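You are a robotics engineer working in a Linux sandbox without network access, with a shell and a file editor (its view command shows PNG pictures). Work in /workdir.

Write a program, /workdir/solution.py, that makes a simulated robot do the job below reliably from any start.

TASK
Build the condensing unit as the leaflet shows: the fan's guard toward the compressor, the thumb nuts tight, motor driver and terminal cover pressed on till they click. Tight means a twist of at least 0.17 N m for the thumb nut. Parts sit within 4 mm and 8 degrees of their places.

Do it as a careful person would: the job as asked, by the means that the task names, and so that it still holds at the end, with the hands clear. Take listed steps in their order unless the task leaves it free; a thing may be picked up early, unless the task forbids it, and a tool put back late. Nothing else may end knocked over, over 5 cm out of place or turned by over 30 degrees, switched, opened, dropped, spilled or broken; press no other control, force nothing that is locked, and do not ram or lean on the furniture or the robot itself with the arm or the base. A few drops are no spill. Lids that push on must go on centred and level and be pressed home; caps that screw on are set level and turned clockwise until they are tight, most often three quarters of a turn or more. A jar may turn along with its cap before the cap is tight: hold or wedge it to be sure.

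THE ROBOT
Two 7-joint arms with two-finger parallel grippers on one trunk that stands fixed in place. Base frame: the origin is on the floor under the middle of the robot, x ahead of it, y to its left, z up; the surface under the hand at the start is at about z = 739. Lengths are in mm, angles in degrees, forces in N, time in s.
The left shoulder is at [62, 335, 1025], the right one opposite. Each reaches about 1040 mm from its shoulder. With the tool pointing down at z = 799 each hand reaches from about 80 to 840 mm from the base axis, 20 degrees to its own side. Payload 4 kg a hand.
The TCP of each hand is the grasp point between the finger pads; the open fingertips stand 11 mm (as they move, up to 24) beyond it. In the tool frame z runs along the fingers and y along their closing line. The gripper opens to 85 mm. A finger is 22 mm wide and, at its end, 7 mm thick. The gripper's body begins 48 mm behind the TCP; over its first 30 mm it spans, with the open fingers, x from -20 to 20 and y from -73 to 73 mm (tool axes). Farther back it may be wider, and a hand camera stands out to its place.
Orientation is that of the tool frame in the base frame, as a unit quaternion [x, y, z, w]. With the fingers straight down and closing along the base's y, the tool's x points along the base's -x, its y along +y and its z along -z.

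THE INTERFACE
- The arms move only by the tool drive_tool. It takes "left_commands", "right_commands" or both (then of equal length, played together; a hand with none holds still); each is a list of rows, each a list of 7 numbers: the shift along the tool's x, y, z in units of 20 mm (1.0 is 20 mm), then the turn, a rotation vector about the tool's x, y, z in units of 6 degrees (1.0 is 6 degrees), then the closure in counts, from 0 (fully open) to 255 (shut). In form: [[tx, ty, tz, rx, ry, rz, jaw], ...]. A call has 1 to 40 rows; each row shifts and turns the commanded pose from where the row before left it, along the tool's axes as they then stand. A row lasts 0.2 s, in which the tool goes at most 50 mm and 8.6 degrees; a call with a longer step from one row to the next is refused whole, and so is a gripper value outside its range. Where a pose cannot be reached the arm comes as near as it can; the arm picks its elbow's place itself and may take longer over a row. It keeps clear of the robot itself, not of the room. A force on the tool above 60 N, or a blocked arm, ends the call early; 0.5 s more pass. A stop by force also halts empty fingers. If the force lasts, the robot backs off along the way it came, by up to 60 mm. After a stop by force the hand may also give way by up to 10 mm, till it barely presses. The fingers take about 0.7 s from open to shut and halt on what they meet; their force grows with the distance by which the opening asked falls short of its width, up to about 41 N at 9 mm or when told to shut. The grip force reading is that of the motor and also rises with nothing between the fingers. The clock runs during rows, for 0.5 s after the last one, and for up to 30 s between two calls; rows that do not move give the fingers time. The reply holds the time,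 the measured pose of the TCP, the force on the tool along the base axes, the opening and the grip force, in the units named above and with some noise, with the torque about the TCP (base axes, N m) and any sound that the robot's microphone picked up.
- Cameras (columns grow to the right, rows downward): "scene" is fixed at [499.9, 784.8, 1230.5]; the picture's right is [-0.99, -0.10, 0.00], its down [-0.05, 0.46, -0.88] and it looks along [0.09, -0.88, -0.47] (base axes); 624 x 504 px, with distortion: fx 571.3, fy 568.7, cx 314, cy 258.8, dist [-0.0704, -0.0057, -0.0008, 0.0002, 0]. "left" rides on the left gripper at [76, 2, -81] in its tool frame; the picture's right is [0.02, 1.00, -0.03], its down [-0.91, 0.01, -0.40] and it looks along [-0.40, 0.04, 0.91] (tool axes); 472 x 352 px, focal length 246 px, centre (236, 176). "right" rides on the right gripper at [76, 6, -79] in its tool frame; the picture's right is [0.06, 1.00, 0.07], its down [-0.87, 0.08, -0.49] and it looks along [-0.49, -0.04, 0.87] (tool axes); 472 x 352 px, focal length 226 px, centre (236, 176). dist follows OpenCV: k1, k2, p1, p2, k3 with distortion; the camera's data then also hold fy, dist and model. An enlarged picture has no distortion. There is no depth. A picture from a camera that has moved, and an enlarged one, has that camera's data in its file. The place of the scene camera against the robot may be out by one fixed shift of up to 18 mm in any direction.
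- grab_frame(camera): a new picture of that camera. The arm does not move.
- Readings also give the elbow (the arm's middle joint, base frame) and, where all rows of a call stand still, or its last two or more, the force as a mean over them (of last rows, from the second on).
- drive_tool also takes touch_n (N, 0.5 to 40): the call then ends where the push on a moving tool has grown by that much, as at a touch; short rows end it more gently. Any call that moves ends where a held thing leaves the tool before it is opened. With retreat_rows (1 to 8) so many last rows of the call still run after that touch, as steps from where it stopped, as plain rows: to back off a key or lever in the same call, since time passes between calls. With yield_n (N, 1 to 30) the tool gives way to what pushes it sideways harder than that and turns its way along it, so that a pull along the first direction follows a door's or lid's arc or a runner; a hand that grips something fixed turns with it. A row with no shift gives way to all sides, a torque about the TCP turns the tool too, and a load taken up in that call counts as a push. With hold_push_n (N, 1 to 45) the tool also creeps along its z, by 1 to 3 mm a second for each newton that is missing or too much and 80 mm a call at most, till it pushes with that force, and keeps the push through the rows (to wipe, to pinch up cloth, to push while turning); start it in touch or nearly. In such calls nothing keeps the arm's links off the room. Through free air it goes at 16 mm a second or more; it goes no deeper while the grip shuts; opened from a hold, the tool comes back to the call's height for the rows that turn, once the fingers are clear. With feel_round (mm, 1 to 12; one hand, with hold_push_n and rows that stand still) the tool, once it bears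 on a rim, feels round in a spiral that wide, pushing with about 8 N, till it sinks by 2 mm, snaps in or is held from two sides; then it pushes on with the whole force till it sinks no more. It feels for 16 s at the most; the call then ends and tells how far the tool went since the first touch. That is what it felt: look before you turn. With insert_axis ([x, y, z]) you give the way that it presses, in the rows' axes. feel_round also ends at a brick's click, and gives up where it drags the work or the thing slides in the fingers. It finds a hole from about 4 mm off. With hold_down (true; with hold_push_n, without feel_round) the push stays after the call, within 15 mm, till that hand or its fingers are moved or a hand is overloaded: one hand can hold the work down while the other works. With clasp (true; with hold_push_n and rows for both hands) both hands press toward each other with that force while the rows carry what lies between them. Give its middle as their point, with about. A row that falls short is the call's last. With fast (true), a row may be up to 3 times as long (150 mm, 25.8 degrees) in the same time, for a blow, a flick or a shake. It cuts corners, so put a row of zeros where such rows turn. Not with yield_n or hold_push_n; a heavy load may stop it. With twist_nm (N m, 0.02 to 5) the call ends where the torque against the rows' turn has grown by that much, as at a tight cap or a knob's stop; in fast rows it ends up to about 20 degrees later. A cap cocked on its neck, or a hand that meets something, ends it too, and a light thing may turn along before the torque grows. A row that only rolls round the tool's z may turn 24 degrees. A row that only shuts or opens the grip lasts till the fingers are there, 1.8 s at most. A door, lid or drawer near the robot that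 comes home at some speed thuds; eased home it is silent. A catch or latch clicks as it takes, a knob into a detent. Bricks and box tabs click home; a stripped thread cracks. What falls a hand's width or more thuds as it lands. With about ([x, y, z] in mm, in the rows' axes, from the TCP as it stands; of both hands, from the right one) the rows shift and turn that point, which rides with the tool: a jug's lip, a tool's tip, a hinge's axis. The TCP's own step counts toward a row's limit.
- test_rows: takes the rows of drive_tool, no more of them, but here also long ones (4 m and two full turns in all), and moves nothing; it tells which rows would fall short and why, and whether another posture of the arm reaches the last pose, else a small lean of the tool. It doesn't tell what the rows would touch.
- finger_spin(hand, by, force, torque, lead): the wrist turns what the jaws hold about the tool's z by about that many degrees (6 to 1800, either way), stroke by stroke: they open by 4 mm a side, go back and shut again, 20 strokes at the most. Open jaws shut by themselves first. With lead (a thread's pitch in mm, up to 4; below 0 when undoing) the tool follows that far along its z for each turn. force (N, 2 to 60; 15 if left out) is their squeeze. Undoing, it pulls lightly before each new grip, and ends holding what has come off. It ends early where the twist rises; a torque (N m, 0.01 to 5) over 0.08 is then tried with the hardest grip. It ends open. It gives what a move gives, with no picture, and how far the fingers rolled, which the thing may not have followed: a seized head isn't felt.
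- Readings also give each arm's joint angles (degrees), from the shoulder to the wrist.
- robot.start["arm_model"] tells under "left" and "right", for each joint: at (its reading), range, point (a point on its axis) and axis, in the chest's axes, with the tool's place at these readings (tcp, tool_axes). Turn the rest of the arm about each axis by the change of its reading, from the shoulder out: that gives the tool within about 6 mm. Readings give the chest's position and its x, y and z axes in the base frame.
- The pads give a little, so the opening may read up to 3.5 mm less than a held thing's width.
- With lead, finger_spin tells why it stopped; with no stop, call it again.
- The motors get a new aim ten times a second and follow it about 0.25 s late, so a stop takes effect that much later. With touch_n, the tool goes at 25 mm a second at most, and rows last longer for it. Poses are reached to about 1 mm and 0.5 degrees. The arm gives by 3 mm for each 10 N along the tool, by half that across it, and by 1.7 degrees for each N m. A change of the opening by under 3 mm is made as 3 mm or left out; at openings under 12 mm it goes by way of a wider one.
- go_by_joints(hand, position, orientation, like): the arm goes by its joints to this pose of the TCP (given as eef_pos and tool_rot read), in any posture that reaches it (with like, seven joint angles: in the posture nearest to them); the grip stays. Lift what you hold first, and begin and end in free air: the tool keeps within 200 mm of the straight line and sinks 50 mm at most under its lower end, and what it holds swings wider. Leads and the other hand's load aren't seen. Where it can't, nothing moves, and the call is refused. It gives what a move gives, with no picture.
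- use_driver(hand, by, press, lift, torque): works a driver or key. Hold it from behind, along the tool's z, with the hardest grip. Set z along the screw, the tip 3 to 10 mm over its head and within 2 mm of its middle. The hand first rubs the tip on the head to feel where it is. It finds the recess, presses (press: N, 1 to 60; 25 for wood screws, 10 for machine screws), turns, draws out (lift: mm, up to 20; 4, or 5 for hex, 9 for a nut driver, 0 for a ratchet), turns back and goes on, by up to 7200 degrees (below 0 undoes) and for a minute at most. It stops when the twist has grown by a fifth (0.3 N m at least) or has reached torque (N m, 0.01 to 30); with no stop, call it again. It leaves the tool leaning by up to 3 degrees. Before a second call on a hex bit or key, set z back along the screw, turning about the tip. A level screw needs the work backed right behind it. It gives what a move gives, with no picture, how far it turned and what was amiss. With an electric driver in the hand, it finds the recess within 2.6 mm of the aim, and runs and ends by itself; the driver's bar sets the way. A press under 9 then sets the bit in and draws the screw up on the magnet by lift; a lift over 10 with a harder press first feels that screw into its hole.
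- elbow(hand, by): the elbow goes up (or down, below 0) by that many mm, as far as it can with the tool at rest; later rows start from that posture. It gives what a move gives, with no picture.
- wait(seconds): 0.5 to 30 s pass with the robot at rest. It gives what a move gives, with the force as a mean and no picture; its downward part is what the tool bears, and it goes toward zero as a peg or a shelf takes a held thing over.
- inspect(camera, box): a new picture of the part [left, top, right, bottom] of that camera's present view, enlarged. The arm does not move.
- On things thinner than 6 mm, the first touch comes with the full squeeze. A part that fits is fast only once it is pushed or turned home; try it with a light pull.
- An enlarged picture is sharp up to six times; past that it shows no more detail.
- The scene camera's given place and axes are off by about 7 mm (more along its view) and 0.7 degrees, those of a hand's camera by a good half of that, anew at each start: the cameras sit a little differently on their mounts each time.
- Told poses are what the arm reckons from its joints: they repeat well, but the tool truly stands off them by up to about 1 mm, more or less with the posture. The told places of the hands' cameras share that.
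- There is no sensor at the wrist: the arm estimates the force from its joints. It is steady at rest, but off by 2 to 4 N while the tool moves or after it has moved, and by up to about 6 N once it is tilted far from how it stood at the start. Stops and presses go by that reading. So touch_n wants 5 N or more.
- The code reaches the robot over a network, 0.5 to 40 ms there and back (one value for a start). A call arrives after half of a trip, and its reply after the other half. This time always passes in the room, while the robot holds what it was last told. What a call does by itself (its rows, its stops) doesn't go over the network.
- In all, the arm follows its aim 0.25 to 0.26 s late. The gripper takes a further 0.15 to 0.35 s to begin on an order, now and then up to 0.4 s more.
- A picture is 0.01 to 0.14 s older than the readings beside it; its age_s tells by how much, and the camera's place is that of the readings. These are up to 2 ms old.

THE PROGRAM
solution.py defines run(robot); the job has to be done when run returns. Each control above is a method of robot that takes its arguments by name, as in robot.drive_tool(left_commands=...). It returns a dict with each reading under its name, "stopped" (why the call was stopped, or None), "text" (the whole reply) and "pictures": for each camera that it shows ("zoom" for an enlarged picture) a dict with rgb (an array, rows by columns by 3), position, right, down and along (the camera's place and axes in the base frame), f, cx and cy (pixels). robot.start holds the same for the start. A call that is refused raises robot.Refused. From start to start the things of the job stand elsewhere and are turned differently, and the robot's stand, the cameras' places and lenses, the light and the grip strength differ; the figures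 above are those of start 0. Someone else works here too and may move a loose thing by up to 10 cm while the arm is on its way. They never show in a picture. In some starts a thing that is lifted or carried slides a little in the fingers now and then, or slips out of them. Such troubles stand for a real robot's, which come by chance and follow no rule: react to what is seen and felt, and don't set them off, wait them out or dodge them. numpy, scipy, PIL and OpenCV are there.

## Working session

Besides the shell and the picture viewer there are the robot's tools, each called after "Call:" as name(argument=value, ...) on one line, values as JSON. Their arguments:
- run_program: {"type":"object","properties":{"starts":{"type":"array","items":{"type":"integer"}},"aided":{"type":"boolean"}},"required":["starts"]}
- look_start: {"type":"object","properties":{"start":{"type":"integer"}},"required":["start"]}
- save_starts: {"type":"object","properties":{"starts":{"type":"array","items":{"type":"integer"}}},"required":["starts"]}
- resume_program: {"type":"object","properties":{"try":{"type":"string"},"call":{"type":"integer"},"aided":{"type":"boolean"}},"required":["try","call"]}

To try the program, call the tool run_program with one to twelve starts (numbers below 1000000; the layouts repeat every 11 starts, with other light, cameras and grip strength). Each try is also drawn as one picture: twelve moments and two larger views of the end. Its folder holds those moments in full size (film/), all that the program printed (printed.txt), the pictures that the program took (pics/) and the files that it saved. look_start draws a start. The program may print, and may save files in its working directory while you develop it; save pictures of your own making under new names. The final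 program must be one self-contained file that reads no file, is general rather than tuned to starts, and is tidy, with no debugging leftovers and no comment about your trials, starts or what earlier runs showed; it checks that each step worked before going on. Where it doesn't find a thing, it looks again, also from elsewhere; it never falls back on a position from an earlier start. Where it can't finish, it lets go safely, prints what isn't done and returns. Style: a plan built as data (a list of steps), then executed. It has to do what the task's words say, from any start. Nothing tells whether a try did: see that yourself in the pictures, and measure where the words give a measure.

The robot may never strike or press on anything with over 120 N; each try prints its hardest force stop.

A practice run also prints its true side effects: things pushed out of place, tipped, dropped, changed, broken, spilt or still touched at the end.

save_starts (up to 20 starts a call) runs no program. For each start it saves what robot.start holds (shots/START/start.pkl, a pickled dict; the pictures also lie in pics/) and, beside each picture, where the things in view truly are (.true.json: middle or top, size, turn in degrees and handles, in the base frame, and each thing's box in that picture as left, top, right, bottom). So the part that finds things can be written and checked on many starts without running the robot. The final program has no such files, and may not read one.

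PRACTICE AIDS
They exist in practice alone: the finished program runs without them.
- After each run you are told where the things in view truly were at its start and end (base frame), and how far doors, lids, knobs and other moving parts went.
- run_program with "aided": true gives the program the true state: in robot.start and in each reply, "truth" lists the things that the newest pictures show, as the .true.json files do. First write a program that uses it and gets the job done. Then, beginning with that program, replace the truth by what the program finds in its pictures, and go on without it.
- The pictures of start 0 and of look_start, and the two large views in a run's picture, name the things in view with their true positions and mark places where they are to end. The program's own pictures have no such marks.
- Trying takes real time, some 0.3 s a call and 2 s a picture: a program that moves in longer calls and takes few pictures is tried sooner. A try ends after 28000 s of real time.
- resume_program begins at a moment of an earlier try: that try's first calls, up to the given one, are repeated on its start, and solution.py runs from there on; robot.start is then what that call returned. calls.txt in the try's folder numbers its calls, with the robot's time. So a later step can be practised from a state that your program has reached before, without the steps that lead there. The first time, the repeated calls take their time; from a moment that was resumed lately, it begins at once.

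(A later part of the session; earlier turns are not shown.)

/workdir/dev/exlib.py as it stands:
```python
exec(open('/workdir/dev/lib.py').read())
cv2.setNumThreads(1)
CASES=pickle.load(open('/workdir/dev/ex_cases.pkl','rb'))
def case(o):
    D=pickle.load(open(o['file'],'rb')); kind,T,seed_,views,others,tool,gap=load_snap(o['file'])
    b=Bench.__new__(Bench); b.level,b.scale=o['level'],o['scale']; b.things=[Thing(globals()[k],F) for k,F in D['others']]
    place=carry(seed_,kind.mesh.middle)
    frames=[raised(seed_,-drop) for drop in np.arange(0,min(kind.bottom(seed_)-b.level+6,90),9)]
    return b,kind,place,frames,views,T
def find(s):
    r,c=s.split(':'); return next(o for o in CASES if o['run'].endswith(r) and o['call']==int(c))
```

```bash
cd /workdir && ps aux | grep ex2 | head; cat dev/ex2.py; cat dev/new2.py | head -30; ls -la dev/ex_last.txt /tmp/ex2.txt; cat src/55_search.py
```

```text
agent    15870  0.0  0.0   4320  2608 ?        S    20:04   0:00 grep ex2
import os
os.environ['OMP_NUM_THREADS']=os.environ['OPENBLAS_NUM_THREADS']='1'
exec(open('/workdir/dev/exlib.py').read())
from multiprocessing import Pool
def dev(*a): pass
exec(open(sys.argv[1]).read())
def pickset():
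    G=defaultdict(list); out=[]
    for o in CASES:
        if o['t']: G[o['run'],o['kind'],*[int(round(c/8)) for c in o['t']['centre']]].append(o)
        elif o['res']=='WRONG': out.append(o)
    for v in G.values(): out+=v[:2] if v[0]['res']=='ok' else v[:3]+[o for o in v[3:] if o['res']=='ok'][:1]
    none=[o for o in CASES if o['res']=='none']
    return out+none[::12]+[find('241:944')]
def one(o):
    b,kind,place,frames,views,T=case(o); t0=time.time()
    share,F,k,note=choose(b,kind,place,frames,views); t=o['t']
    if not t and o['share']>.74: t=dict(name=kind.name,centre=carry(T,kind.mesh.middle),tilt=round(tilt_of(T)))
    if share>0.62:
        tl=min(abs(tilt_of(F@u)-t['tilt']) for u in k.turns) if t else 0
        res='ok' if t and t['name'].endswith(k.name) and norm(t['centre']-carry(F,k.mesh.middle))<(5 if k in SMALL else 14) and tl<12 else 'WRONG'
    else: res='none' if not t else 'miss' if norm((t['centre']-place)[:2])<28 else 'far'
    return (o['res'],res),f"{o['res']}>{res} {o['run'][-3:]}:{o['call']} {k.name[:10]} {o['share']:.2f}>{share:.2f} tilt {tilt_of(F):.0f} bot {k.bottom(F)-b.level:.0f} {note} | {t and (np.round(t['centre']-carry(F,k.mesh.middle)).astype(int).tolist(),round(t['tilt']),o['off'])} {time.time()-t0:.0f}s",F,k.name,time.time()-t0
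if __name__=='__main__':
    os_=[find(s) for s in sys.argv[2:]] or pickset()
    R=Pool(2).map(one,os_,1)
    print(len(R),sorted(Counter(r[0] for r in R).items()),'mean s',np.mean([r[4] for r in R]))
    if sys.argv[2:]:
        print('\n'.join(r[1] for r in R)); ims=[]
        for o,r in zip(os_,R):
            k=next(k for k in STOCK if k.name==r[3]); ims+=[overlay(v,[(k.mesh,r[2])],text=r[1][:30]) for v in case(o)[4]]
        cv2.imwrite('/workdir/view/s.png',cv2.resize(sheet(ims,3 if len(ims)<13 else 6),None,fx=.7,fy=.7,interpolation=cv2.INTER_AREA))
    else: open('/workdir/dev/ex_last.txt','w').write('\n'.join(r[1] for r in R)+'\n')
NOTE=[]
def dev(*a): NOTE.append(' '.join(f'{x:.2f}' for x in a[2:5]))
def choose(bench,kind,place,frames,views):
    return max(((*work_out(bench, rival, place, frames, views), rival, NOTE[-1]) for rival in rivals(kind) if lacking(bench, rival)), key=itemgetter(0))
-rw-r--r-- 1 agent agent     0 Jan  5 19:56 /tmp/ex2.txt
-rw-r--r-- 1 agent agent 31302 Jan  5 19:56 dev/ex_last.txt


# ---------------------------------------------------------------- finding things

STOCK = {PAN: 1, COMPRESSOR: 1, DRIVER: 1, RECEIVER: 1, FAN: 1, CONDENSER: 1, LIQUID_PIPE: 1, DISCHARGE_PIPE: 1,
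         MOUNT: 3, COVER: 1, NUT: 3}
SMALL = (MOUNT, COVER, NUT)
BOARDED = (RECEIVER, CONDENSER, LIQUID_PIPE, DISCHARGE_PIPE)
POCKET = pose((0, 0, 6))
FLOORS = 0, 6, 12, 15   # the bench, the board's pockets, the pan, the board
AREA = (230, -1030), (1100, 1030)
REACH = 950             # from a shoulder


def lacking(bench, kind):
    return STOCK[kind] - len(bench.all(kind))


def survey(bench, bearings, out, calibrate=False):
    """Both arms look over the bench from high up."""
    for arm in bench.arms:
        arm.views, pads = [], []
        for bearing in np.multiply(bearings, arm.side):
            bench.travel(arm, pointing(arm.shoulder + carry(pose(yaw=bearing), (out, 0, 70)), bearing, 38))
            arm.views.append(arm.look())
            pads += arm.look_at_pads() if calibrate else []
        if calibrate:
            arm.calibrate(pads)


def colour_map(bench):
    colours = ColourMap([view for arm in bench.arms for view in arm.views], bench.level, *AREA)
    colours.trim()
    return colours


def find_pan(bench):
    """Looks for the pan while its size isn't known; tells whether it was found."""
    for frame in colour_map(bench).candidates(PAN, [np.eye(4)], 6):
        views = [bench.overlook(frame[:3, 3]).look(carry(frame, PAN.mesh.corners), 45)]
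        frames = [sized(turned(frame, flip + yaw), scale)
                  for flip in (0, 180) for yaw in np.linspace(-12, 12, 11) for scale in (0.92, 0.96, 1, 1.04, 1.08)]
        frames = [fit(PAN.mesh, frame, views, [], (5, 5, 0, 0, 0, 3, 3), (5, 3, 2, 1, 0.6))
                  for _, frame in seek(PAN.mesh, frames, views, [], 45, 5)[:6]]
        share, frame = best_of(PAN.mesh, frames, views, [])
        dev("pan", share, frame[:3, 3], scale_of(frame)); snap("pan", views, [(PAN.mesh, frame)])  # DEV
        if share > 0.5:
            bench.add(PAN, frame)
            return True
    return False


def triangulate(views, frame):
    """From a far and a near view of the pan: its frame, and the turn that would set the camera right."""
    frames = [fit(PAN.mesh, seek(PAN.mesh, [frame], [view], [], 8, 2)[0][1], [view], [], (5, 5, 9, 1, 1, 3, 0),
                  (3, 2, 1, 0.6, 0.4, 0.3)) for view in views]
    far, near = (carry(inv(rigid(seen)), view.eye)[2] for view, seen in zip(views, frames))
    drop = views[0].eye[2] - views[1].eye[2]
    ratio = drop / (far - near)
    places = [view.eye + ratio * (seen[:3, 3] - view.eye) for view, seen in zip(views, frames)]
    normal = unit(frames[0][:3, 2]) + unit(frames[1][:3, 2]) + 2 * unit(drop * UP + places[1] - places[0])
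    return sized(pose(places[1], heading(frames[1][:, 0])), ratio * scale_of(frame)), np.cross(unit(normal), UP)


def gauge(bench):
    """Measures the size of the parts and the height of the bench, and levels both cameras by the pan."""
    pan, frames = bench.first(PAN), []
    for arm in sorted(bench.arms, key=lambda arm: norm(arm.shoulder - pan.at)):
        bench.travel(arm, arm.vantage(pan.at))
        arm.views.append(arm.look(pan.corners, 10))
        if not arm.move(arm.vantage(pan.at, 140), rest=2):
            raise Trouble("something is in the way over the pan")
        arm.views.append(arm.look(pan.corners, 10))
        _, turn = triangulate(arm.views[-2:], pan.frame)
        camera, pivot = arm.views[-1].frame, pose(arm.tool[:3, 3])
        arm.correct(inv(camera) @ pivot @ twist([0, 0, 0, *np.degrees(turn)]) @ inv(pivot) @ camera)
        frames.append(triangulate(arm.views[-2:], pan.frame)[0])
        dev("gauge", arm.name, np.degrees(turn), frames[-1][:3, 3], 100 * scale_of(frames[-1]))  # DEV
        arm.move(arm.vantage(pan.at))
    mean = np.mean(frames, axis=0)
    bench.level, bench.scale = mean[2, 3], scale_of(mean)
    pan.frame = sized(pose(mean[:3, 3], heading(mean[:, 0])), bench.scale)


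def ring_contrast(view, frame, others):
    """How clearly the bright rings of the guard show on the side of the fan that its x points to; 0.25 if unseen."""
    radii, angles = np.meshgrid((12, 21, 30, 39), np.radians(np.r_[-60:60:4, 120:240:4]))
    inner, ring, outer = (carry(frame, np.c_[np.full(r.size, 13.5), (r * np.cos(angles)).ravel(),
                                             46 + (r * np.sin(angles)).ravel()]) for r in (radii - 3, radii, radii + 3))
    shown = view.shows(ring, [(FAN.mesh, frame), *others])
    ratio = (view.brightness(ring) + 20) / (np.maximum(view.brightness(inner), view.brightness(outer)) + 20)
    return ((ratio[shown] > 1.15).sum() + 5) / (shown.sum() + 20)


def find_guard(bench, fan):
    """Looks at both sides of the fan and turns its frame so that x points to the guard."""
    frames = [fan.frame, fan.frame @ pose(yaw=180)]
    views = [bench.overlook(fan.middle + 150 * frame[:3, 0], 240, 40).look(fan.corners) for frame in frames]
    contrasts = [ring_contrast(view, frame, bench.solids(fan)) for view, frame in zip(views, frames)]
    dev("guard", np.array(contrasts)); snap("guard", views, [(FAN.mesh, fan.frame)], bench.solids(fan))  # DEV
    fan.frame = frames[np.argmax(contrasts)]


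def find_board(bench, condenser):
    """The board that the condenser stands in."""
    frame = condenser.frame @ inv(POCKET)
    views = [bench.overlook(condenser.at).look(carry(frame, BOARD.mesh.corners), 15)]
    share, frame = locate(BOARD, [frame], views, bench.solids(), 16, 2)
    dev("board", share)  # DEV
    if share > 0.4:
        bench.add(BOARD, frame)


def note_find(bench, share, frame, kind):
    """Notes a part that is lacking, if enough of its edges show; tells whether it did."""
    known = any(norm(thing.middle - carry(frame, kind.mesh.middle)) < 8
                for rival in rivals(kind) for thing in bench.all(rival))
    if share < 0.62 or known or not lacking(bench, kind):
        return False
    thing = bench.add(kind, frame)
    if kind is FAN:
        find_guard(bench, thing)
    if kind is CONDENSER and not bench.all(BOARD):
        find_board(bench, thing)
    return True


def rivals(kind):
    return SMALL if kind in SMALL else [kind]


def as_laid_out(bench, kind):
    return [kind.stance(bench.scale) @ (POCKET if kind in BOARDED else np.eye(4))]


def any_way(bench, kind, floors=(0, 12)):
    """The stances in which a part may have come to rest, at these heights over the bench."""
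    rests = {UPRIGHT, *kind.rests}
    return [raised(kind.stance(bench.scale, *rest), floor) for rest in rests for floor in floors]


def floors_near(bench, place):
    """The heights of the bench, the pan and the widest tops round a place."""
    points, tops = bench.obstacles() - (*place[:2], bench.level), {}
    for x, y, z in sorted(points[np.linalg.norm(points[:, :2], axis=1) < 30].tolist(), key=itemgetter(2)):
        tops[x // 8, y // 8] = 4 * round(z / 4)
    return [0, 12] + [top for top, _ in Counter(top for top in tops.values() if top > 16).most_common(3)]


def glance(bench, kind, frame):
    """Takes a closer look where a part seems to stand as it was laid out, and notes what is there."""
    views = [bench.overlook(frame[:3, 3]).look(carry(frame, kind.mesh.corners), 20)]
    frames = [turned(frame, yaw) for yaw in ((0, 120, 240) if kind is COMPRESSOR else [0])]
    best = max(((*locate(rival, frames, views, bench.solids(), 20, 18), rival) for rival in rivals(kind)),
               key=itemgetter(0))
    dev("glance", best[2].name, best[1][:3, 3], heading(best[1][:, 0]), best[0]); snap("find " + best[2].name, views, [(best[2].mesh, best[1])], bench.solids(), frames[0])  # DEV
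    return note_find(bench, *best)


def settled(bench, kind, frame):
    """A frame that is nearly upright, or nearly on a floor, made just so."""
    if tilt_of(frame) < 4:
        frame = sized(pose(carry(frame, kind.mesh.middle), heading(frame[:, 0])), bench.scale) @ pose(-kind.mesh.middle)
    rise = min(bench.level + bench.scale * np.array(FLOORS) - kind.bottom(frame), key=abs)
    return raised(frame, rise) if rise > -3 else frame


def tumbled(mesh, frame):
    """Frames of a round part with the same middle, and with its axis pointing all round."""
    return sized(pose(carry(frame, mesh.middle)), scale_of(frame)) @ ALL_ROUND @ pose(-mesh.middle)


def guess_by_edges(bench, kind, place, frames, views):
    stances = pose((*place[:2], bench.level)) @ any_way(bench, kind, floors_near(bench, place))
    found = [locate(kind, [frame], views, [], 24, turn)[1] for group, turn in ((frames, 8), (stances, 180))
             for frame in group]
    return sorted(found, key=lambda frame: support(kind.mesh, frame, views, [], bench.solids()))[-4:]


def guess_by_colour(bench, kind, place, frames, views):
    colours = ColourMap(views, bench.level, *AREA)
    colours.blank(bench.solids(*bench.all(BOARD)))
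    stances = [pose((*place[:2], bench.level), yaw) @ stance
               for stance in any_way(bench, kind, [6]) for yaw in range(0, 360, 30)]
    return Likeness(colours, kind.mesh).climb(np.array(frames + stances))[:12]


def work_out(bench, kind, place, frames, views):
    """How a part lies near a place, in one of the frames or any other way: (support, frame)."""
    mesh, others = kind.mesh, bench.solids()
    guesses = [roam(mesh, guess(bench, kind, place, frames, views), views, [], (4, 4, 5, 7, 7, 5), 12)[1]
               for guess in (guess_by_edges, guess_by_colour)]
    frame = max(guesses, key=lambda frame: support(mesh, frame, views, [], others))
    share = support(mesh, frame, views, [])
    if kind in SMALL:
        share, frame = roam(mesh, [frame, *tumbled(mesh, frame)], views, [], (3, 3, 3, 12, 12, 12), 6)
    half = mesh.high - mesh.middle
    for shift, radius in ((5, 14), (7, 0), (3, 14)):
        if 0.4 < share < 0.79 and shift < norm(half) / 2:
            turns = np.minimum(np.degrees(shift / np.sqrt(half @ half - half ** 2)), 2 * shift)
            pivot = rigid(frame @ pose(mesh.middle))
            share, frame = roam(mesh, [frame], views, [], (shift, shift, shift, *turns), 25, pivot, radius)
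    plain = (support(mesh, frame, views, [], others) > 0.4 and kind.bottom(frame) > bench.level - 5
             and all(view.holds(view.project(carry(frame, mesh.middle)), 15) for view in views))
    dev("  work out", kind.name, share, support(kind.mesh, frame, views, others), support(kind.mesh, frame, views, [], others), kind.bottom(frame) - bench.level, tilt_of(frame))  # DEV
    return plain * support(mesh, frame, views, others), settled(bench, kind, frame)


def examine(bench, kind, frame, follow=True):
    """Looks from three sides where a part may have come to rest, at or under a frame, and notes what is there.

    If it half fits somewhere near, it is looked at once more there.
    """
    place, radius = carry(frame, kind.mesh.middle), norm(kind.mesh.high - kind.mesh.middle)
    frames = [raised(frame, -drop) for drop in np.arange(0, min(kind.bottom(frame) - bench.level + 6, 90), 9)]
    ring = lathe([(radius + 15, 0)], "", pose((*place[:2], bench.level)), 8)[0][0]
    region = np.concatenate([ring, *[carry(frame, kind.mesh.corners) for frame in frames]])
    views = [bench.overlook(place, 260, 40, lean).look(region) for lean in (-24, 0, 24)]
    best = max(((*work_out(bench, rival, place, frames, views), rival) for rival in rivals(kind)
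                if lacking(bench, rival)), key=itemgetter(0))
    dev("examine", kind.name, place, "->", best[2].name, carry(best[1], best[2].mesh.middle), "tilt", tilt_of(best[1]), "bottom", best[2].bottom(best[1]) - bench.level, "support", best[0]); snap("examine " + best[2].name, views, [(best[2].mesh, best[1])], bench.solids(), frame)  # DEV
    return follow and 0.45 < best[0] < 0.72 and examine(bench, best[2], best[1], False) or note_find(bench, *best)


def odds_of(bench, colours, kind):
    """How likely a part is in each cell: more so near its old place, less so where it was looked for in vain."""
    taken = [thing.middle for thing in bench.things if thing.kind not in (PAN, BOARD)]
    odds = colours.near([arm.shoulder for arm in bench.arms], REACH) * (1.0 - colours.near(taken, 15))
    for place, radius, factor in bench.clues[kind]:
        odds[colours.near([place], radius)] *= factor
    if kind in BOARDED and not bench.clues[kind]:
        odds *= 0.4 + 0.6 * colours.near([thing.at for thing in bench.things if thing.kind in BOARDED], 180)
    return odds


def search(bench, stances, check):
    """Checks for all that is lacking, where the arms' views show its colours."""
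    colours = colour_map(bench)
    for kind in STOCK:
        if lacking(bench, kind):
            colours.blank(bench.solids(*bench.all(BOARD)))
            odds = odds_of(bench, colours, kind)
            for frame in colours.candidates(kind, stances(bench, kind), 4 + 2 * lacking(bench, kind), odds):
                if not check(bench, kind, frame) and check is examine:
                    bench.clues[kind].append((frame[:3, 3], 60, 0.75))
                if not lacking(bench, kind):
                    break
                odds[:] = odds_of(bench, colours, kind)


def comb(bench):
    """Looks over the whole bench anew, if anything is lacking."""
    if any(lacking(bench, kind) for kind in STOCK):
        survey(bench, (55, 30, 5, -25), 600)
        search(bench, any_way, examine)


def prepare(bench):
    """Finds the pan, the measures and the parts."""
    bench.things = []
    for arm in bench.arms:
        arm.unwind()
    survey(bench, (45, 10, -25), 500, calibrate=True)
    if not find_pan(bench):
        survey(bench, (60, 30, 0, -30), 640)
        find_pan(bench)
    gauge(bench)
    search(bench, as_laid_out, glance)
    comb(bench)


def take_stock(bench, place):
    """Checks the things round a place, and looks for what is lacking: first there, then all over the bench."""
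    pan = bench.first(PAN)
    arm = bench.overlook(pan.at)
    if not bench.sight(arm, pan):
        bench.sight(arm, pan, 110, 30)
    loose = [thing for thing in bench.things if thing.kind not in (PAN, BOARD) and not thing.fast
             and not (thing.seat and thing.seat.entry > 10) and (thing.astray or norm((thing.at - place)[:2]) < 250)]
    lost = [thing for thing in sorted(loose, key=lambda thing: thing.at[1])
            if thing.astray or not bench.sight(bench.overlook(thing.middle), thing)]
    bench.things = [thing for thing in bench.things if thing not in lost]
    for thing in lost:
        bench.clues[thing.kind] = [(thing.middle, 150, 1.6)]
        examine(bench, thing.kind, thing.frame)
    for arm in bench.arms:
        arm.views = []
    if any(lacking(bench, kind) for kind in STOCK):
        for aside in ((-70, -130, 0), (60, 0, 0), (-70, 130, 0)):
            arm = bench.overlook(place + aside, slack=40)
            arm.views.append(arm.look())
        search(bench, any_way, examine)
    comb(bench)
```

```bash
cd /workdir && cat src/00_head.py src/60_grips.py src/80_plan.py
```

```text
"""Builds the condensing unit of the leaflet with two arms and their hand cameras.

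Every part has a mesh, which is fitted to the edges in enlarged pictures: on the bench, in the hand and in its seat.
PLAN lists the steps; each one is checked by sight, touch or sound before the next begins.
Lengths are in mm and angles in degrees. Meshes and seats are drawn at one nominal size and scaled to what is seen.
"""
import itertools
import re
from collections import Counter, defaultdict
from contextlib import suppress
from dataclasses import dataclass
from functools import lru_cache, partial
from operator import itemgetter

import cv2
import numpy as np
from scipy.spatial import cKDTree
from scipy.spatial.transform import Rotation

UP = np.array([0.0, 0.0, 1.0])


class Trouble(Exception):
    """A step did not go as it should."""


# ---------------------------------------------------------------- choosing a grip

MEETING = 220   # the height over the bench at which one hand gives a part to the other
# How much wider than a part the fingers open, how far off the pads' middle they take it, and what that costs.
MANNERS = (16, 0, 0), (7, 0, 15), (7, 7, 20), (7, -7, 20)


@dataclass
class Grip:
    cost: float
    arm: Arm
    turn: np.ndarray            # how the thing will be turned against the frame that it is brought to
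    take: np.ndarray            # the tool's frame on the thing
    handle: Handle = None
    opening: float = WIDE       # of the fingers, as they go round it

    @property
    def has_slid(self):
        return norm(untwist(self.arm.hold @ self.take)) > 7


def grip_on(handle, scale, bearing, tilt, lean=0.0):
    """The tool's frame on a part that stands at the origin."""
    slant = np.radians(abs(wrap(tilt, 90)))
    beyond = (handle.depth * scale - 6.1 * np.sin(slant) - 4.9 * (1 - np.cos(slant))) / np.cos(slant)
    tool = pointing(np.multiply(handle.at, scale), bearing, tilt, lean)
    return backed(tool, fingertip(handle.width * scale) - min(beyond, 22))


@lru_cache(maxsize=None)
def holds_on(kind, number, scale, offset):
    """All the tool frames on one of a part's handles in which only the pads touch the part, at its nominal size."""
    handle = kind.handles[number]
    holds = [grip_on(handle, scale, *way) @ pose((offset, 0, 0))
             for way in itertools.product(handle.bearings, range(0, 360, 6), handle.leans)]
    holds = [hold for hold in holds if hand_clearance(hold, handle.width * scale + 8, kind.points * scale) > 1]
    return sized(pose(), 1 / scale) @ np.reshape(holds, (-1, 4, 4))


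def lookout(tool, rise):
    """Where the hand waits and looks before it goes down to the tool frame."""
    return backed(raised(tool, rise), 45)


class Access:
    """How well an arm gets at a thing in some frame, with each hold and each turn that leaves it looking the same."""

    def __init__(self, bench, arm, thing, frame, holds, gap, rise, beside=()):
        kind, self.arm, self.holds, self.gap, self.rise = thing.kind, arm, holds, gap, rise
        bottom, points = kind.bottom(frame), np.concatenate([bench.obstacles(thing), *beside])
        near = np.linalg.norm(points[:, :2] - frame[:2, 3], axis=1) < 400
        self.points = points[near & (points[:, 2] > min(bottom + 1.5, bench.level + 40))]
        self.tools = frame @ kind.turns @ holds[:, None]
        tools, body = self.tools.reshape(-1, 4, 4), hand_points(round(gap))
        heights = tools[:, 2, :3] @ body.T + tools[:, 2, 3:] - min(bottom, bench.level + 16)
        clear = (heights > np.where(body[:, 2] > -30, 1, 8)).all(1) & (tools[:, 2, 2] < -0.25)
        tools, weight = tools[clear], kind.weight * bench.scale ** 3
        costs = np.full(len(clear), np.inf)
        costs[clear] = np.maximum(arm.strain(tools, weight), arm.strain(raised(tools, rise), weight))
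        costs[clear] += 10 * np.isinf(arm.strain(lookout(tools, rise)))
        if bottom < bench.level + MEETING - 30:
            costs[clear] += 3.6 * np.arccos(np.minimum(-tools[:, 2, 2], 1)) + 2.5 * np.abs(tools[:, 2, 1])
        self.costs = costs.reshape(self.tools.shape[:2])
        self.least, self.turns = self.costs.min(1), {}

    def best_turn(self, hold):
        """For one of the holds: the least cost, now with the things round it, and that turn."""
        if hold not in self.turns:
            best = np.inf, 0
            for turn in np.argsort(self.costs[hold]):
                cost, tool = self.costs[hold, turn], self.tools[hold, turn]
                if cost < best[0] and hand_clearance(tool, self.gap, self.points) > 1.5:
                    stages = tool, backed(tool, 25), raised(tool, self.rise), lookout(tool, self.rise)
                    room = min(hand_clearance(stage, self.gap, self.points) for stage in stages)
                    best = min(best, (cost + (max(14 - room, 0) / 4) ** 2 if room > 1.5 else np.inf, turn))
            self.least[hold], self.turns[hold] = best
        return self.least[hold], self.turns[hold]


class Grips:
    """The ways to take a thing that is in some frame."""

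    def __init__(self, bench, thing, frame, handles=(0,), arms=None):
        self.bench, self.thing, self.ways = bench, thing, []
        self.start = frame  # DEV
        for (play, offset, fee), number, arm in itertools.product(MANNERS, handles, arms or bench.arms):
            handle, holds = thing.kind.handles[number], holds_on(thing.kind, number, bench.scale, offset)
            gap = min(handle.width * bench.scale + play, WIDE)
            self.ways.append((fee + number, handle, Access(bench, arm, thing, frame, holds, gap, handle.lift)))

    def best(self, end, entry=10, beside=()):
        """The grip that suits best to bring it to a frame, clear of the further sets of points beside that; or None."""
        best, least = None, np.inf
        for fee, handle, here in self.ways:
            holds = np.flatnonzero(here.least + fee < least)
            if len(holds):
                there = Access(self.bench, here.arm, self.thing, end, here.holds[holds],
                               handle.width * self.bench.scale + 8, entry + 10, beside)
                for bound, k in sorted(zip(here.least[holds] + there.least + fee, itertools.count())):
                    if bound < least and here.best_turn(holds[k])[0] < least:
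                        (taking, first), (putting, second) = here.best_turn(holds[k]), there.best_turn(k)
                        if taking + putting + fee < least:
                            least, (first, second) = taking + putting + fee, self.thing.kind.turns[[first, second]]
                            best = Grip(least, here.arm, second @ inv(first), first @ there.holds[k], handle, here.gap)
                            best.note = (here.arm.name, fee, *[round(180 - tilt_of(t)) * (1 if t[2, 0] > -.01 else -1) for t in (self.start @ best.take, end @ second @ there.holds[k])], round(float((end @ second @ there.holds[k])[2, 1]), 1), round(float(taking), 1), round(float(putting), 1))  # DEV
        return best


def keep_grip(bench, arm, end, entry=10):
    """The grip that an arm has on its load, if that can bring it to a frame; or None."""
    take = inv(arm.hold)
    cost, turn = Access(bench, arm, arm.load, end, take[None], arm.gap + 8, entry + 10).best_turn(0)
    return Grip(cost, arm, arm.load.kind.turns[turn], take) if np.isfinite(cost) else None


# ---------------------------------------------------------------- the plan

def is_measured(bench):
    return bench.scale is not None


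def is_within_reach(bench):
    """Whether the hands can turn the nuts. This is settled before the compressor covers the mounts."""
    if not is_measured(bench):
        return False
    return is_seated(bench, COMPRESSOR_PLACE) or can_turn_nuts(bench, bench.first(PAN).frame, 30, 5)


def is_seated(bench, seat):
    return seat.part(bench) is not None


def is_fast(bench, seat):
    return is_seated(bench, seat) and seat.part(bench).fast


def on(host, *points):
    return [(host, point) for point in points]


MOUNT_SEATS = [Seat(MOUNT, 31, on(PAN, (*stud, 12))) for stud in STUDS]
COMPRESSOR_PLACE = Seat(COMPRESSOR, 15, on(PAN, *[(*stud, 28) for stud in STUDS]))
NUT_SEATS = [Seat(NUT, 4, on(PAN, (*stud, 39.5))) for stud in STUDS]
DRIVER_SEAT = Seat(DRIVER, 8, on(PAN, (77, -76, 12), (147, -76, 12)))
COVER_SEAT = Seat(COVER, 9, on(COMPRESSOR, (11, -6, 83)))
FAN_SEAT = Seat(FAN, 18, on(PAN, (-75, -26, 12), (-75, 66, 12)))
RECEIVER_SEAT = Seat(RECEIVER, 20, on(PAN, (-22, -68, 12)))
CONDENSER_SEAT = Seat(CONDENSER, 20, on(PAN, (-109, -40, 12), (-109, 80, 12)))
LIQUID_SEAT = Seat(LIQUID_PIPE, 10, on(CONDENSER, (0, -60, 120)) + on(RECEIVER, (0, 0, 120)))
DISCHARGE_SEAT = Seat(DISCHARGE_PIPE, 10, on(CONDENSER, (0, 60, 120)) + on(COMPRESSOR, (-16, 8, 104)))

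# Each step: its name, what does it, what tells that it is done, and the seat that these two are given.
PLAN = [
    ("find the base pan and the parts", prepare, is_measured),
    *[(f"set mount {k}", install, is_seated, seat) for k, seat in enumerate(MOUNT_SEATS, 1)],
    ("bring the studs within reach", draw_near, is_within_reach),
    ("set the compressor", install, is_seated, COMPRESSOR_PLACE),
    *[(f"set thumb nut {k}", install, is_seated, seat) for k, seat in enumerate(NUT_SEATS, 1)],
    *[(f"tighten thumb nut {k}", tighten, is_fast, seat) for k, seat in enumerate(NUT_SEATS, 1)],
    ("set the motor driver", install, is_seated, DRIVER_SEAT),
    ("press the motor driver home", press_home, is_fast, DRIVER_SEAT),
    ("set the terminal cover", install, is_seated, COVER_SEAT),
    ("press the terminal cover home", press_home, is_fast, COVER_SEAT),
    ("set the fan", install, is_seated, FAN_SEAT),
    ("set the receiver", install, is_seated, RECEIVER_SEAT),
    ("set the condenser", install, is_seated, CONDENSER_SEAT),
    ("set the liquid pipe", install, is_seated, LIQUID_SEAT),
    ("set the discharge pipe", install, is_seated, DISCHARGE_SEAT),
]
ATTEMPTS = 10


def open_steps(bench):
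    return [(name, action, arguments) for name, action, done, *arguments in PLAN if not done(bench, *arguments)]


def recover(bench):
    """After a trouble: frees the hands, and looks how things stand where it happened."""
    place = max(bench.arms, key=lambda arm: norm(arm.tool - arm.home)).tool[:3, 3]
    free_hands(bench)
    if is_measured(bench):
        take_stock(bench, place)


def run(robot):
    robot = Spy(robot)  # DEV
    bench, attempts = Bench(robot), Counter()
    resume(bench)  # DEV
    while (steps := open_steps(bench)) and attempts[steps[0][0]] < ATTEMPTS:
        name, action, arguments = steps[0]
        attempts[name] += 1
        checkpoint(bench, name)  # DEV
        try:
            for arm in bench.arms:
                if arm.wound:
                    dev("wound", arm.name, arm.reply[arm.name + "_joint angles"], arm.posture(arm.tool))  # DEV
                    bench.park(arm)
            action(bench, *arguments)
        except (Trouble, robot.Refused) as trouble:
            print(f"Trouble with '{name}': {trouble}.")
            dev("TROUBLE", trouble); checkpoint(bench, "trouble")  # DEV
            with suppress(Trouble, robot.Refused):
                recover(bench)
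    for arm in sorted(bench.arms, key=lambda arm: -norm(arm.tool - arm.home)):
        with suppress(Trouble, robot.Refused):
            bench.park(arm)
    print("Not done: " + "; ".join(name for name, *_ in steps) + "." if steps else "The condensing unit is built.")
```

```bash
cd /workdir && cat src/70_skills.py
```

```text
# ---------------------------------------------------------------- taking and letting go

def withdraw(arm):
    """Lets go and draws the hand back to where it sees what it held."""
    arm.load = None
    arm.set_opening(max(arm.opening, arm.gap + 10))
    arm.move(backed(arm.tool, 25), lookout(arm.tool, 25), pace=15, rest=2)


def reach_for(bench, thing, grip):
    """Brings the open hand over a thing, and measures it from there."""
    grip.arm.opening = WIDE
    dev("grip", thing.kind.name, grip.note)  # DEV
    bench.travel(grip.arm, lookout(thing.frame @ grip.take, 20))
    if not bench.sight(grip.arm, thing):
        thing.astray = not thing.seat
        raise Trouble(f"the {thing.kind.name} is not where it was")


def grasp(bench, thing, grip):
    """Goes down round a thing and shuts the fingers on it."""
    reach_for(bench, thing, grip)
    arm, tool, width = grip.arm, thing.frame @ grip.take, grip.handle.width * bench.scale
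    arm.opening = grip.opening
    arm.move(backed(tool, 25), rest=2)
    for _ in range(2):
        if norm((arm.tool - tool)[:3, 3]) > 2:
            arm.move(tool, touch_n=8)
    if norm((arm.tool - tool)[:3, 3]) < 2.5:
        arm.set_opening(width - grip.handle.squeeze)
        dev("gripped", arm.gap - width, arm.reply[arm.name + "_finger_force"], untwist(inv(tool) @ arm.tool), arm.force)  # DEV
        if abs(arm.gap - width) < 4.5 and arm.grips:
            return
    withdraw(arm)
    thing.astray = not thing.seat
    raise Trouble(f"the fingers did not get hold of the {thing.kind.name}")


def check_load(bench, arm):
    if not (arm.grips and bench.sight_load(arm)):
        raise Trouble(f"the {arm.load.kind.name} has slipped")


def pick(bench, thing, grip):
    grasp(bench, thing, grip)
    arm, clear = grip.arm, thing.at[2] + 20
    arm.take(thing)
    arm.move(raised(arm.tool, grip.handle.lift), pace=10, rest=2)
    for _ in range(5 if thing.kind.weight else 0):
        if thing.at[2] < clear and not arm.reply["stopped"]:    # too heavy this far out
            dev("heavy", thing.at[2] - clear + 20)  # DEV
            arm.move(pose(25 * unit((arm.shoulder - thing.at) * (1, 1, 0))) @ arm.tool, pace=10, rest=2)
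    check_load(bench, arm)


def lower(arm, aim):
    """Goes down to the aim, or until the load is stopped; gives how far it stays above the aim."""
    for force, past in ((7, 2), (10, 3)):
        if arm.tool[2, 3] - aim[2, 3] > 1.5 and arm.grips:
            arm.move(raised(aim, -past), pace=4, touch_n=force)
            dev("  down", (arm.reply["stopped"] or "")[:60], arm.tool[:3, 3] - aim[:3, 3], arm.force)  # DEV
    return arm.tool[2, 3] - aim[2, 3]


def lay(arm, frame):
    """Lowers the load to a frame on the bench that it is over, and lets go."""
    aim = raised(frame @ inv(arm.hold), -1)
    arm.move(raised(aim, arm.tool[2, 3] - aim[2, 3]), pace=20)
    lower(arm, aim)
    thing = arm.load
    withdraw(arm)
    thing.frame = frame


# ---------------------------------------------------------------- parts that lie badly

def anywhere(frame):
    return True


def any_grip(bench, thing, frame):
    """A function that gives the best grip by any handle from this frame to another."""
    return Grips(bench, thing, frame, range(len(thing.kind.handles))).best


def plan_move(bench, thing, grip_for, aims, count=6):
    """A grip that brings a part to a free spot, and its frame there; or None.

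    Each aim is a way to rest, and a test that the frame has to pass.
    """
    for rest, suits in aims:
        stance = thing.kind.stance(bench.scale, *rest)
        for spot in bench.free_spots(thing, stance)[:count]:
            frames = [pose(spot, yaw) @ stance for yaw in np.arange(0, thing.kind.period_in(stance) or 1, 30)]
            moves = [(grip, frame) for grip, frame in zip(map(grip_for, frames), frames) if grip]
            for grip, frame in sorted(moves, key=lambda move: move[0].cost):
                if suits(frame):
                    return grip, frame @ grip.turn
    return None


def move_part(bench, thing, aims, count=6):
    """Moves a part to a free spot, for the first of the aims that can be met."""
    t0 = time.time()  # DEV
    move = plan_move(bench, thing, any_grip(bench, thing, thing.frame), aims, count)
    dev("plan move", time.time() - t0, move and (move[1][:3, 3], round(tilt_of(move[1]))))  # DEV
    if not move:
        raise Trouble(f"the hands can't move the {thing.kind.name} as it lies")
    grip, frame = move
    pick(bench, thing, grip)
    if grip.has_slid:
        _, frame = plan_move(bench, thing, partial(keep_grip, bench, grip.arm), aims, count) or (None, None)
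    if frame is None:
        raise Trouble(f"the {thing.kind.name} hangs badly in the fingers")
    bench.travel(grip.arm, raised(frame @ inv(grip.arm.hold), 25))
    check_load(bench, grip.arm)
    lay(grip.arm, frame)
    if not bench.sight(grip.arm, thing):
        raise Trouble(f"the {thing.kind.name} did not stay where it was set down")


def free_hands(bench):
    """Sets down what a hand still holds: on a free spot, or else right where it is."""
    for arm in bench.arms:
        thing = arm.load
        if thing:
            arm.rest()
            aims = [(rest, anywhere) for rest in (*thing.kind.rests, UPRIGHT)]
            move = arm.grips and plan_move(bench, thing, partial(keep_grip, bench, arm), aims)
            with suppress(Trouble):
                if move:
                    bench.travel(arm, raised(move[1] @ inv(arm.hold), 35))
                    lay(arm, move[1])
            if arm.load and arm.grips:
                lay(arm, raised(thing.frame, bench.level - thing.kind.bottom(thing.frame)))
            arm.load, thing.astray = None, True


def plan_hand_over(bench, thing, start, seat):
    """The grips with which one hand takes a part up and the other to its seat, and the frame between; or None."""
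    plans = []
    for (giver, taker), yaw in itertools.product(itertools.permutations(bench.arms), (0, -25, 25)):
        meeting = sized(pose((560, 0, bench.level + MEETING), yaw, roll=45 * giver.side), bench.scale)
        taking = Grips(bench, thing, meeting, arms=[taker]).best(seat.frame(bench), seat.entry)
        if taking:
            tool = meeting @ taking.take
            hand = [carry(stage, hand_points(gap, 10))
                    for stage, gap in ((tool, 40), (lookout(tool, 20), 85), (lookout(tool, 70), 85))]
            giving = Grips(bench, thing, start, [1], [giver]).best(meeting, -10, hand)
            plans += [(giving, taking, meeting)] if giving else []
    return min(plans, key=lambda plan: plan[0].cost + plan[1].cost, default=None)


def hand_over(bench, thing, giving, taking, meeting):
    giver, taker = giving.arm, taking.arm
    pick(bench, thing, giving)
    bench.travel(giver, meeting @ giving.turn @ inv(giver.hold))
    check_load(bench, giver)
    thing.frame = thing.frame @ inv(giving.turn)
    giver.take(thing)
    bench.travel(taker, backed(thing.frame @ taking.take, 200))
    grasp(bench, thing, taking)
    taker.take(thing)
    giver.load = None
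    giver.set_opening(giver.gap + 12)
    giver.move(backed(giver.tool, 25), backed(giver.tool, 200), pace=20)
    check_load(bench, taker)


def fetch(bench, thing, seat):
    """Gets a part into a hand that can seat it, first moving it or standing it up if need be; gives the grip."""
    def direct(frame):
        upright = min(tilt_of(frame @ turn) for turn in kind.turns) < (20 if stands else 50)
        return upright and Grips(bench, thing, frame).best(seat.frame(bench), seat.entry)

    def onward(frame):
        if stands:
            return plan_move(bench, thing, any_grip(bench, thing, frame), [(UPRIGHT, direct)], 2)
        return plan_hand_over(bench, thing, frame, seat)

    kind, stands = thing.kind, UPRIGHT in thing.kind.rests
    aims = [(rest, direct if rest == UPRIGHT else onward) for rest in kind.rests if rest != UPSIDE_DOWN]
    for _ in range(4):
        if grip := direct(thing.frame):
            pick(bench, thing, grip)
            return grip
        if plan := not stands and onward(thing.frame):
            hand_over(bench, thing, *plan)
            return plan[1]
        move_part(bench, thing, aims + [(rest, anywhere) for rest in kind.rests])
    raise Trouble(f"the {kind.name} does not come to hand")


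# ---------------------------------------------------------------- seating

# How far beside the measured place a part is tried, if it does not go in.
FEELING = (0, 0), (0, 0), (1.3, 0), (-1.3, 0), (0, 1.3), (0, -1.3), (1.8, 1.8), (-1.8, -1.8), (1.8, -1.8), (-1.8, 1.8)


@dataclass(eq=False)
class Seat:
    """A part's place in the unit."""
    kind: Kind
    entry: float    # how far the part goes into it
    points: list    # for each of the part's pegs: the kind of part that bears it, and where

    def frame(self, bench):
        """The frame that brings the part's pegs to the points, as they were last seen."""
        points = np.array([carry(bench.first(host).frame, point) for host, point in self.points])
        pegs = np.array(self.kind.pegs, float)
        here, there = ((p - p.mean(0)) @ (1, 1j, 0) for p in (pegs, points))
        yaw = np.degrees(np.angle(np.vdot(here, there)))
        return sized(pose(points.mean(0), yaw), bench.scale) @ pose(-pegs.mean(0))

    def holds(self, bench, thing):
        marks = [*self.kind.pegs, self.kind.mesh.high * UP]
        wanted = carry(self.frame(bench), marks)
        return any(np.abs(carry(thing.frame @ turn, marks) - wanted).max() < 3.5 for turn in self.kind.turns)

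    def part(self, bench):
        return next((thing for thing in bench.things if thing.seat is self), None)


def ease(arm, *tools):
    """A short move with a load."""
    if not (arm.move(*tools, pace=20, rest=2) and arm.grips):
        raise Trouble(f"the {arm.load.kind.name} has slipped or met something")


def bring_over(bench, grip, seat):
    """Carries the load over its seat; gives the grip that the hand has on it there."""
    arm, end, entry = grip.arm, seat.frame(bench), seat.entry * bench.scale
    for _ in range(3):
        if grip.has_slid and not (grip := keep_grip(bench, arm, end, entry)):
            break
        bench.travel(arm, lookout(end @ grip.turn @ inv(arm.hold), entry + 8))
        check_load(bench, arm)
        dev("hold", untwist(arm.hold @ grip.take), grip.cost)  # DEV
        if not grip.has_slid:
            return grip
    raise Trouble(f"the {arm.load.kind.name} hangs badly in the fingers")


def put(bench, grip, seat):
    """Carries the load over its seat, measures both once more, lowers it by touch and lets go."""
    arm, thing, entry = grip.arm, grip.arm.load, seat.entry * bench.scale

    def goal(rise=0.0):
        return raised(seat.frame(bench) @ grip.turn @ inv(arm.hold), rise)

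    for aside in FEELING:
        grip = bring_over(bench, grip, seat)
        above = lookout(goal(), entry + 8)
        for kind, point in dict(seat.points).items():
            host = bench.first(kind)
            if kind is not PAN:
                ease(arm, arm.clear_view(above, carry(host.frame, point) + entry * UP))
            if not bench.sight(arm, host):
                raise Trouble(f"the {kind.name} is not where it was")
        if apart(arm.tool, above) > 18:
            ease(arm, above)
        if thing.kind.slender:
            ease(arm, goal(entry + 12))
            check_load(bench, arm)
        aim = pose((*aside, 0)) @ goal()
        ease(arm, raised(aim, entry + 8))
        if lower(arm, aim) < min(0.75 * entry, 3) and arm.grips:
            withdraw(arm)
            thing.frame = seat.frame(bench)
            return
        arm.move(raised(aim, entry + 8), pace=4)
        ease(arm, above)
    raise Trouble(f"the {thing.kind.name} does not go into its seat")


def install(bench, seat):
    """Takes a loose part and sets it in the seat."""
    loose, place = [thing for thing in bench.all(seat.kind) if not thing.seat], seat.frame(bench)[:3, 3]
    if not loose:
        raise Trouble(f"no {seat.kind.name} was found")
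    thing = min(loose, key=lambda thing: norm(thing.at - place))
    if not (seat.kind is NUT and seat.holds(bench, thing)):     # a nut that is on its stud may have caught the thread
        grip = fetch(bench, thing, seat)
        grip.arm.clicked = False
        put(bench, grip, seat)
        thing.fast = grip.arm.clicked and seat.kind in (DRIVER, COVER)
        if not (thing.fast or bench.sight(grip.arm, thing) and seat.holds(bench, thing)):
            raise Trouble(f"the {seat.kind.name} is not in its seat")
    thing.seat = seat


def press_home(bench, seat):
    """Presses on a seated part with the shut fingertips until it clicks."""
    thing = seat.part(bench)
    grip = Grips(bench, thing, thing.frame).best(thing.frame, 25)
    if not grip:
        raise Trouble(f"the {seat.kind.name} is out of reach")
    reach_for(bench, thing, grip)
    arm = grip.arm
    arm.set_opening(0)
    tips = carry(arm.tool, pads_mesh(0).quads.reshape(-1, 3))
    tip = tips[tips[:, 2] < tips[:, 2].min() + 0.5].mean(0)
    touch = pose(carry(thing.frame, seat.kind.mesh.high * UP) - tip) @ arm.tool
    arm.move(raised(touch, 12), raised(touch, 4), pace=15)
    arm.clicked = False
    for preload, force in ((0, 25), (0, 40), (6, 40)):
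        if preload:
            arm.move(raised(touch, -preload), pace=3)
        arm.move(raised(touch, -50), pace=3, touch_n=force)
        dev("  press", force, arm.clicked, (arm.reply["stopped"] or "")[:60], arm.tool[:3, 3] - touch[:3, 3], arm.force)  # DEV
        arm.move(raised(touch, 4), pace=5)
        if arm.clicked:
            break
    arm.move(raised(touch, 25), pace=15)
    thing.fast = arm.clicked
    if not thing.fast:
        raise Trouble(f"the {seat.kind.name} did not click")


# ---------------------------------------------------------------- the thumb nuts

PAN_SPREAD = 125    # how far from its middle the pan's friction acts
BOUT = 240          # how far a nut is turned between two looks at it


def longest_run(holds, good):
    """The longest unbroken row of good holds."""
    numbers = np.flatnonzero(good)
    return holds[max(np.split(numbers, np.flatnonzero(np.diff(numbers) > 1) + 1), key=len)]


@lru_cache(maxsize=None)
def free_stroke(x, y, scale):
    """Tool frames on the nut at x, y of the pan, a degree apart, in which the hand keeps clear of the compressor."""
    body = carry(COMPRESSOR_SEAT, COMPRESSOR.points) - (x, y, 32)
    body, handle = body[body[:, 2] > 8] * scale, NUT.handles[0]
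    bearings = heading((x, y) - COMPRESSOR_SEAT[:2, 3]) - np.arange(-40, 41)
    holds = np.array([raised(grip_on(handle, scale, bearing, 0), 2) for bearing in bearings])
    return longest_run(holds, [hand_clearance(hold, handle.width * scale + 8, body) > 3.5 for hold in holds])[:71]


def best_stroke(bench, pan, stud, spare=0.0):
    """The arm that can roll farthest round a stud, and its tool frames on a nut at the origin."""
    holds, place = pose(yaw=heading(pan[:, 0])) @ free_stroke(*stud, bench.scale), carry(pan, (*stud, 35))
    strokes = []
    for arm in sorted(bench.arms, key=lambda arm: norm(arm.shoulder - place)):
        tools = pose(place + spare * unit((place - arm.shoulder) * (1, 1, 0))) @ holds
        strokes.append((arm, longest_run(holds, np.isfinite(arm.strain(tools)))))
    return max(strokes, key=lambda stroke: len(stroke[1]))


def can_turn_nuts(bench, pan, angle, spare):
    """Whether each stud's free stroke, or that angle of it, can be made with so much reach to spare."""
    return all(len(best_stroke(bench, pan, stud, spare)[1]) >= min(len(free_stroke(*stud, bench.scale)), angle)
               for stud in STUDS)


def swept(points, way, margin):
    """Whether the pan comes near the points in any of these frames."""
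    return any((np.abs(carry(inv(frame), points[::4])[:, :2]) < PAN.mesh.high[:2] + margin).all(1).any()
               for frame in way)


def trail(frame, hitch, move):
    """The frames that the pan goes through when it is drawn by one of its points, round which it can swing."""
    way = [frame]
    for step in [np.divide(move, 6)] * 6:
        lever = carry(way[-1], hitch) - way[-1][:3, 3]
        swing = np.degrees(np.cross(lever, step)[2] / (lever @ lever + PAN_SPREAD ** 2))
        way.append(pose(step) @ turned(way[-1], swing, hitch))
    return way[1:]


def plan_slide(bench, pan):
    """The least slide that brings the studs within reach: by which mount and how far, and the parts in its way."""
    moves = sorted(((x, y, 0) for x in range(-200, 101, 10) for y in range(-195, 196, 15)), key=norm)
    loose = [thing for thing in bench.things if thing is not pan and not thing.seat]
    least, best = np.inf, None
    for move, mount in itertools.product(moves, bench.all(MOUNT)):
        way = trail(pan.frame, carry(inv(pan.frame), mount.at), move)
        if norm(move) < least and can_turn_nuts(bench, way[-1], 40, 18):
            hit = [thing for thing in loose if swept(thing.points, way, 8)]
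            cost = norm(move) + sum(np.inf if thing.kind in (BOARD, *BOARDED) else 100 + 20 * thing.kind.weight
                                    for thing in hit)
            if cost < least:
                least, best = cost, (mount, move, hit)
                note = move, np.round(carry(inv(pan.frame), mount.at)), heading(way[-1][:, 0]) - heading(pan.frame[:, 0]), [thing.kind.name for thing in hit]  # DEV
    if not best:
        raise Trouble("there is no room to draw the pan within reach")
    dev("draw near", note)  # DEV
    return best


def draw_near(bench):
    """Slides the pan over the bench by a mount, so that a hand can stand upright over each stud."""
    pan = bench.first(PAN)
    mount, move, hit = plan_slide(bench, pan)
    hitch = carry(inv(pan.frame), mount.at)
    for thing in hit:
        def clear(frame, points=thing.kind.points):
            return not swept(carry(frame, points), trail(pan.frame, hitch, move), 30)
        move_part(bench, thing, [(UPRIGHT, clear)], 30)
    arm = bench.nearer_arm(mount.at + move)
    grip = Grips(bench, mount, mount.frame, arms=[arm]).best(mount.frame)
    if not grip:
        raise Trouble("the base pan is out of reach")
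    grasp(bench, mount, grip)
    start = arm.tool
    arm.move(pose(move) @ start, pace=6)
    bench.shift(pan, trail(pan.frame, hitch, (arm.tool - start)[:3, 3] * (1, 1, 0))[-1])
    dev("  dragged", arm.reply["stopped"], arm.force)  # DEV
    withdraw(arm)
    if not bench.sight(bench.overlook(pan.at), pan, 30, 25):
        raise Trouble("the base pan did not follow the hand")


def sight_nut(bench, arm, nut, holds):
    """Measures a nut on its stud, with the open hand round it in each of the holds."""
    views = []
    for hold in holds:
        if not arm.move(pose(nut.at) @ hold, pace=10, rest=2):
            raise Trouble("the hand was stopped at the thumb nut")
        views.append(arm.look(nut.corners, 4))
    frames = [raised(nut.frame, rise) for rise in (2, 0, -2)]
    share, frame = roam(NUT.mesh, frames, views, bench.solids(nut), (2, 2, 2, 0, 0, 0), 3)
    snap("turn", views, [(NUT.mesh, frame)], bench.solids(nut), nut.frame)  # DEV
    dev("  nut", frame[:3, 3] - nut.at, share, truly(bench, frame))  # DEV
    if share < PROOF:
        raise Trouble("the thumb nut is not seen on its stud")
    nut.frame = frame


def turn_nut(arm, width, angle):
    """A bout of clockwise strokes with the hardest grip; tells whether they all ran through."""
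    third = np.r_[0, 0, 0, 0, 0, angle / 3]
    arm.opening = width - 12
    rows = [arm.row(), *[arm.row(third)] * 3]
    arm.opening = width + 8
    rows += [arm.row(), *[arm.row(-third)] * 3]
    return arm.drive((rows * int(np.ceil(BOUT / angle)))[:-3], twist_nm=1.2)


def tighten(bench, seat):
    """Turns a nut down stroke by stroke, until it is on its foot and the hardest grip only slips round it."""
    nut, pan = seat.part(bench), bench.first(PAN)
    foot = carry(pan.frame @ COMPRESSOR_SEAT, (0, 0, 4))[2]
    arm, holds = best_stroke(bench, pan.frame, seat.points[0][1][:2])
    if len(holds) < 10:
        raise Trouble("the thumb nut is out of reach")
    width = NUT.handles[0].width * bench.scale
    arm.opening = width + 8
    bench.travel(arm, pose(nut.at + 30 * UP) @ holds[-1])
    if not bench.sight(arm, nut):
        raise Trouble("the thumb nut is not on its stud")
    heights = []
    while len(heights) < 30 and len(holds) > 9:
        sight_nut(bench, arm, nut, holds[[-1, 0]])
        heights.append(nut.at[2] - foot)
        dev("  tighten", arm.name, len(holds) - 1, heights[-1])  # DEV
        if len(heights) > 4 and heights[-5] - 1 < heights[-1] < 1.5:
            nut.fast = True
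            arm.move(raised(arm.tool, 30), pace=15)
            return
        arm.move(pose(nut.at) @ holds[0])
        if not turn_nut(arm, width, len(holds) - 1):    # the hand met something, so it goes on with shorter strokes
            heights.pop()
            holds = holds[1:-len(holds) // 4]
            arm.rest()
    raise Trouble("the thumb nut does not come tight")
```

```bash
cd /workdir && for i in $(seq 1 56); do if pgrep -f ex2.py >/dev/null; then sleep 10; else break; fi; done; cat /tmp/ex2.txt
```

```text
(no output)
```

```bash
cd /workdir && for i in $(seq 1 56); do if pgrep -f "python.*ex2.py" >/dev/null; then sleep 10; else break; fi; done; cat /tmp/ex2.txt; wc -l dev/ex_last.txt
```

```text
293 dev/ex_last.txt
```

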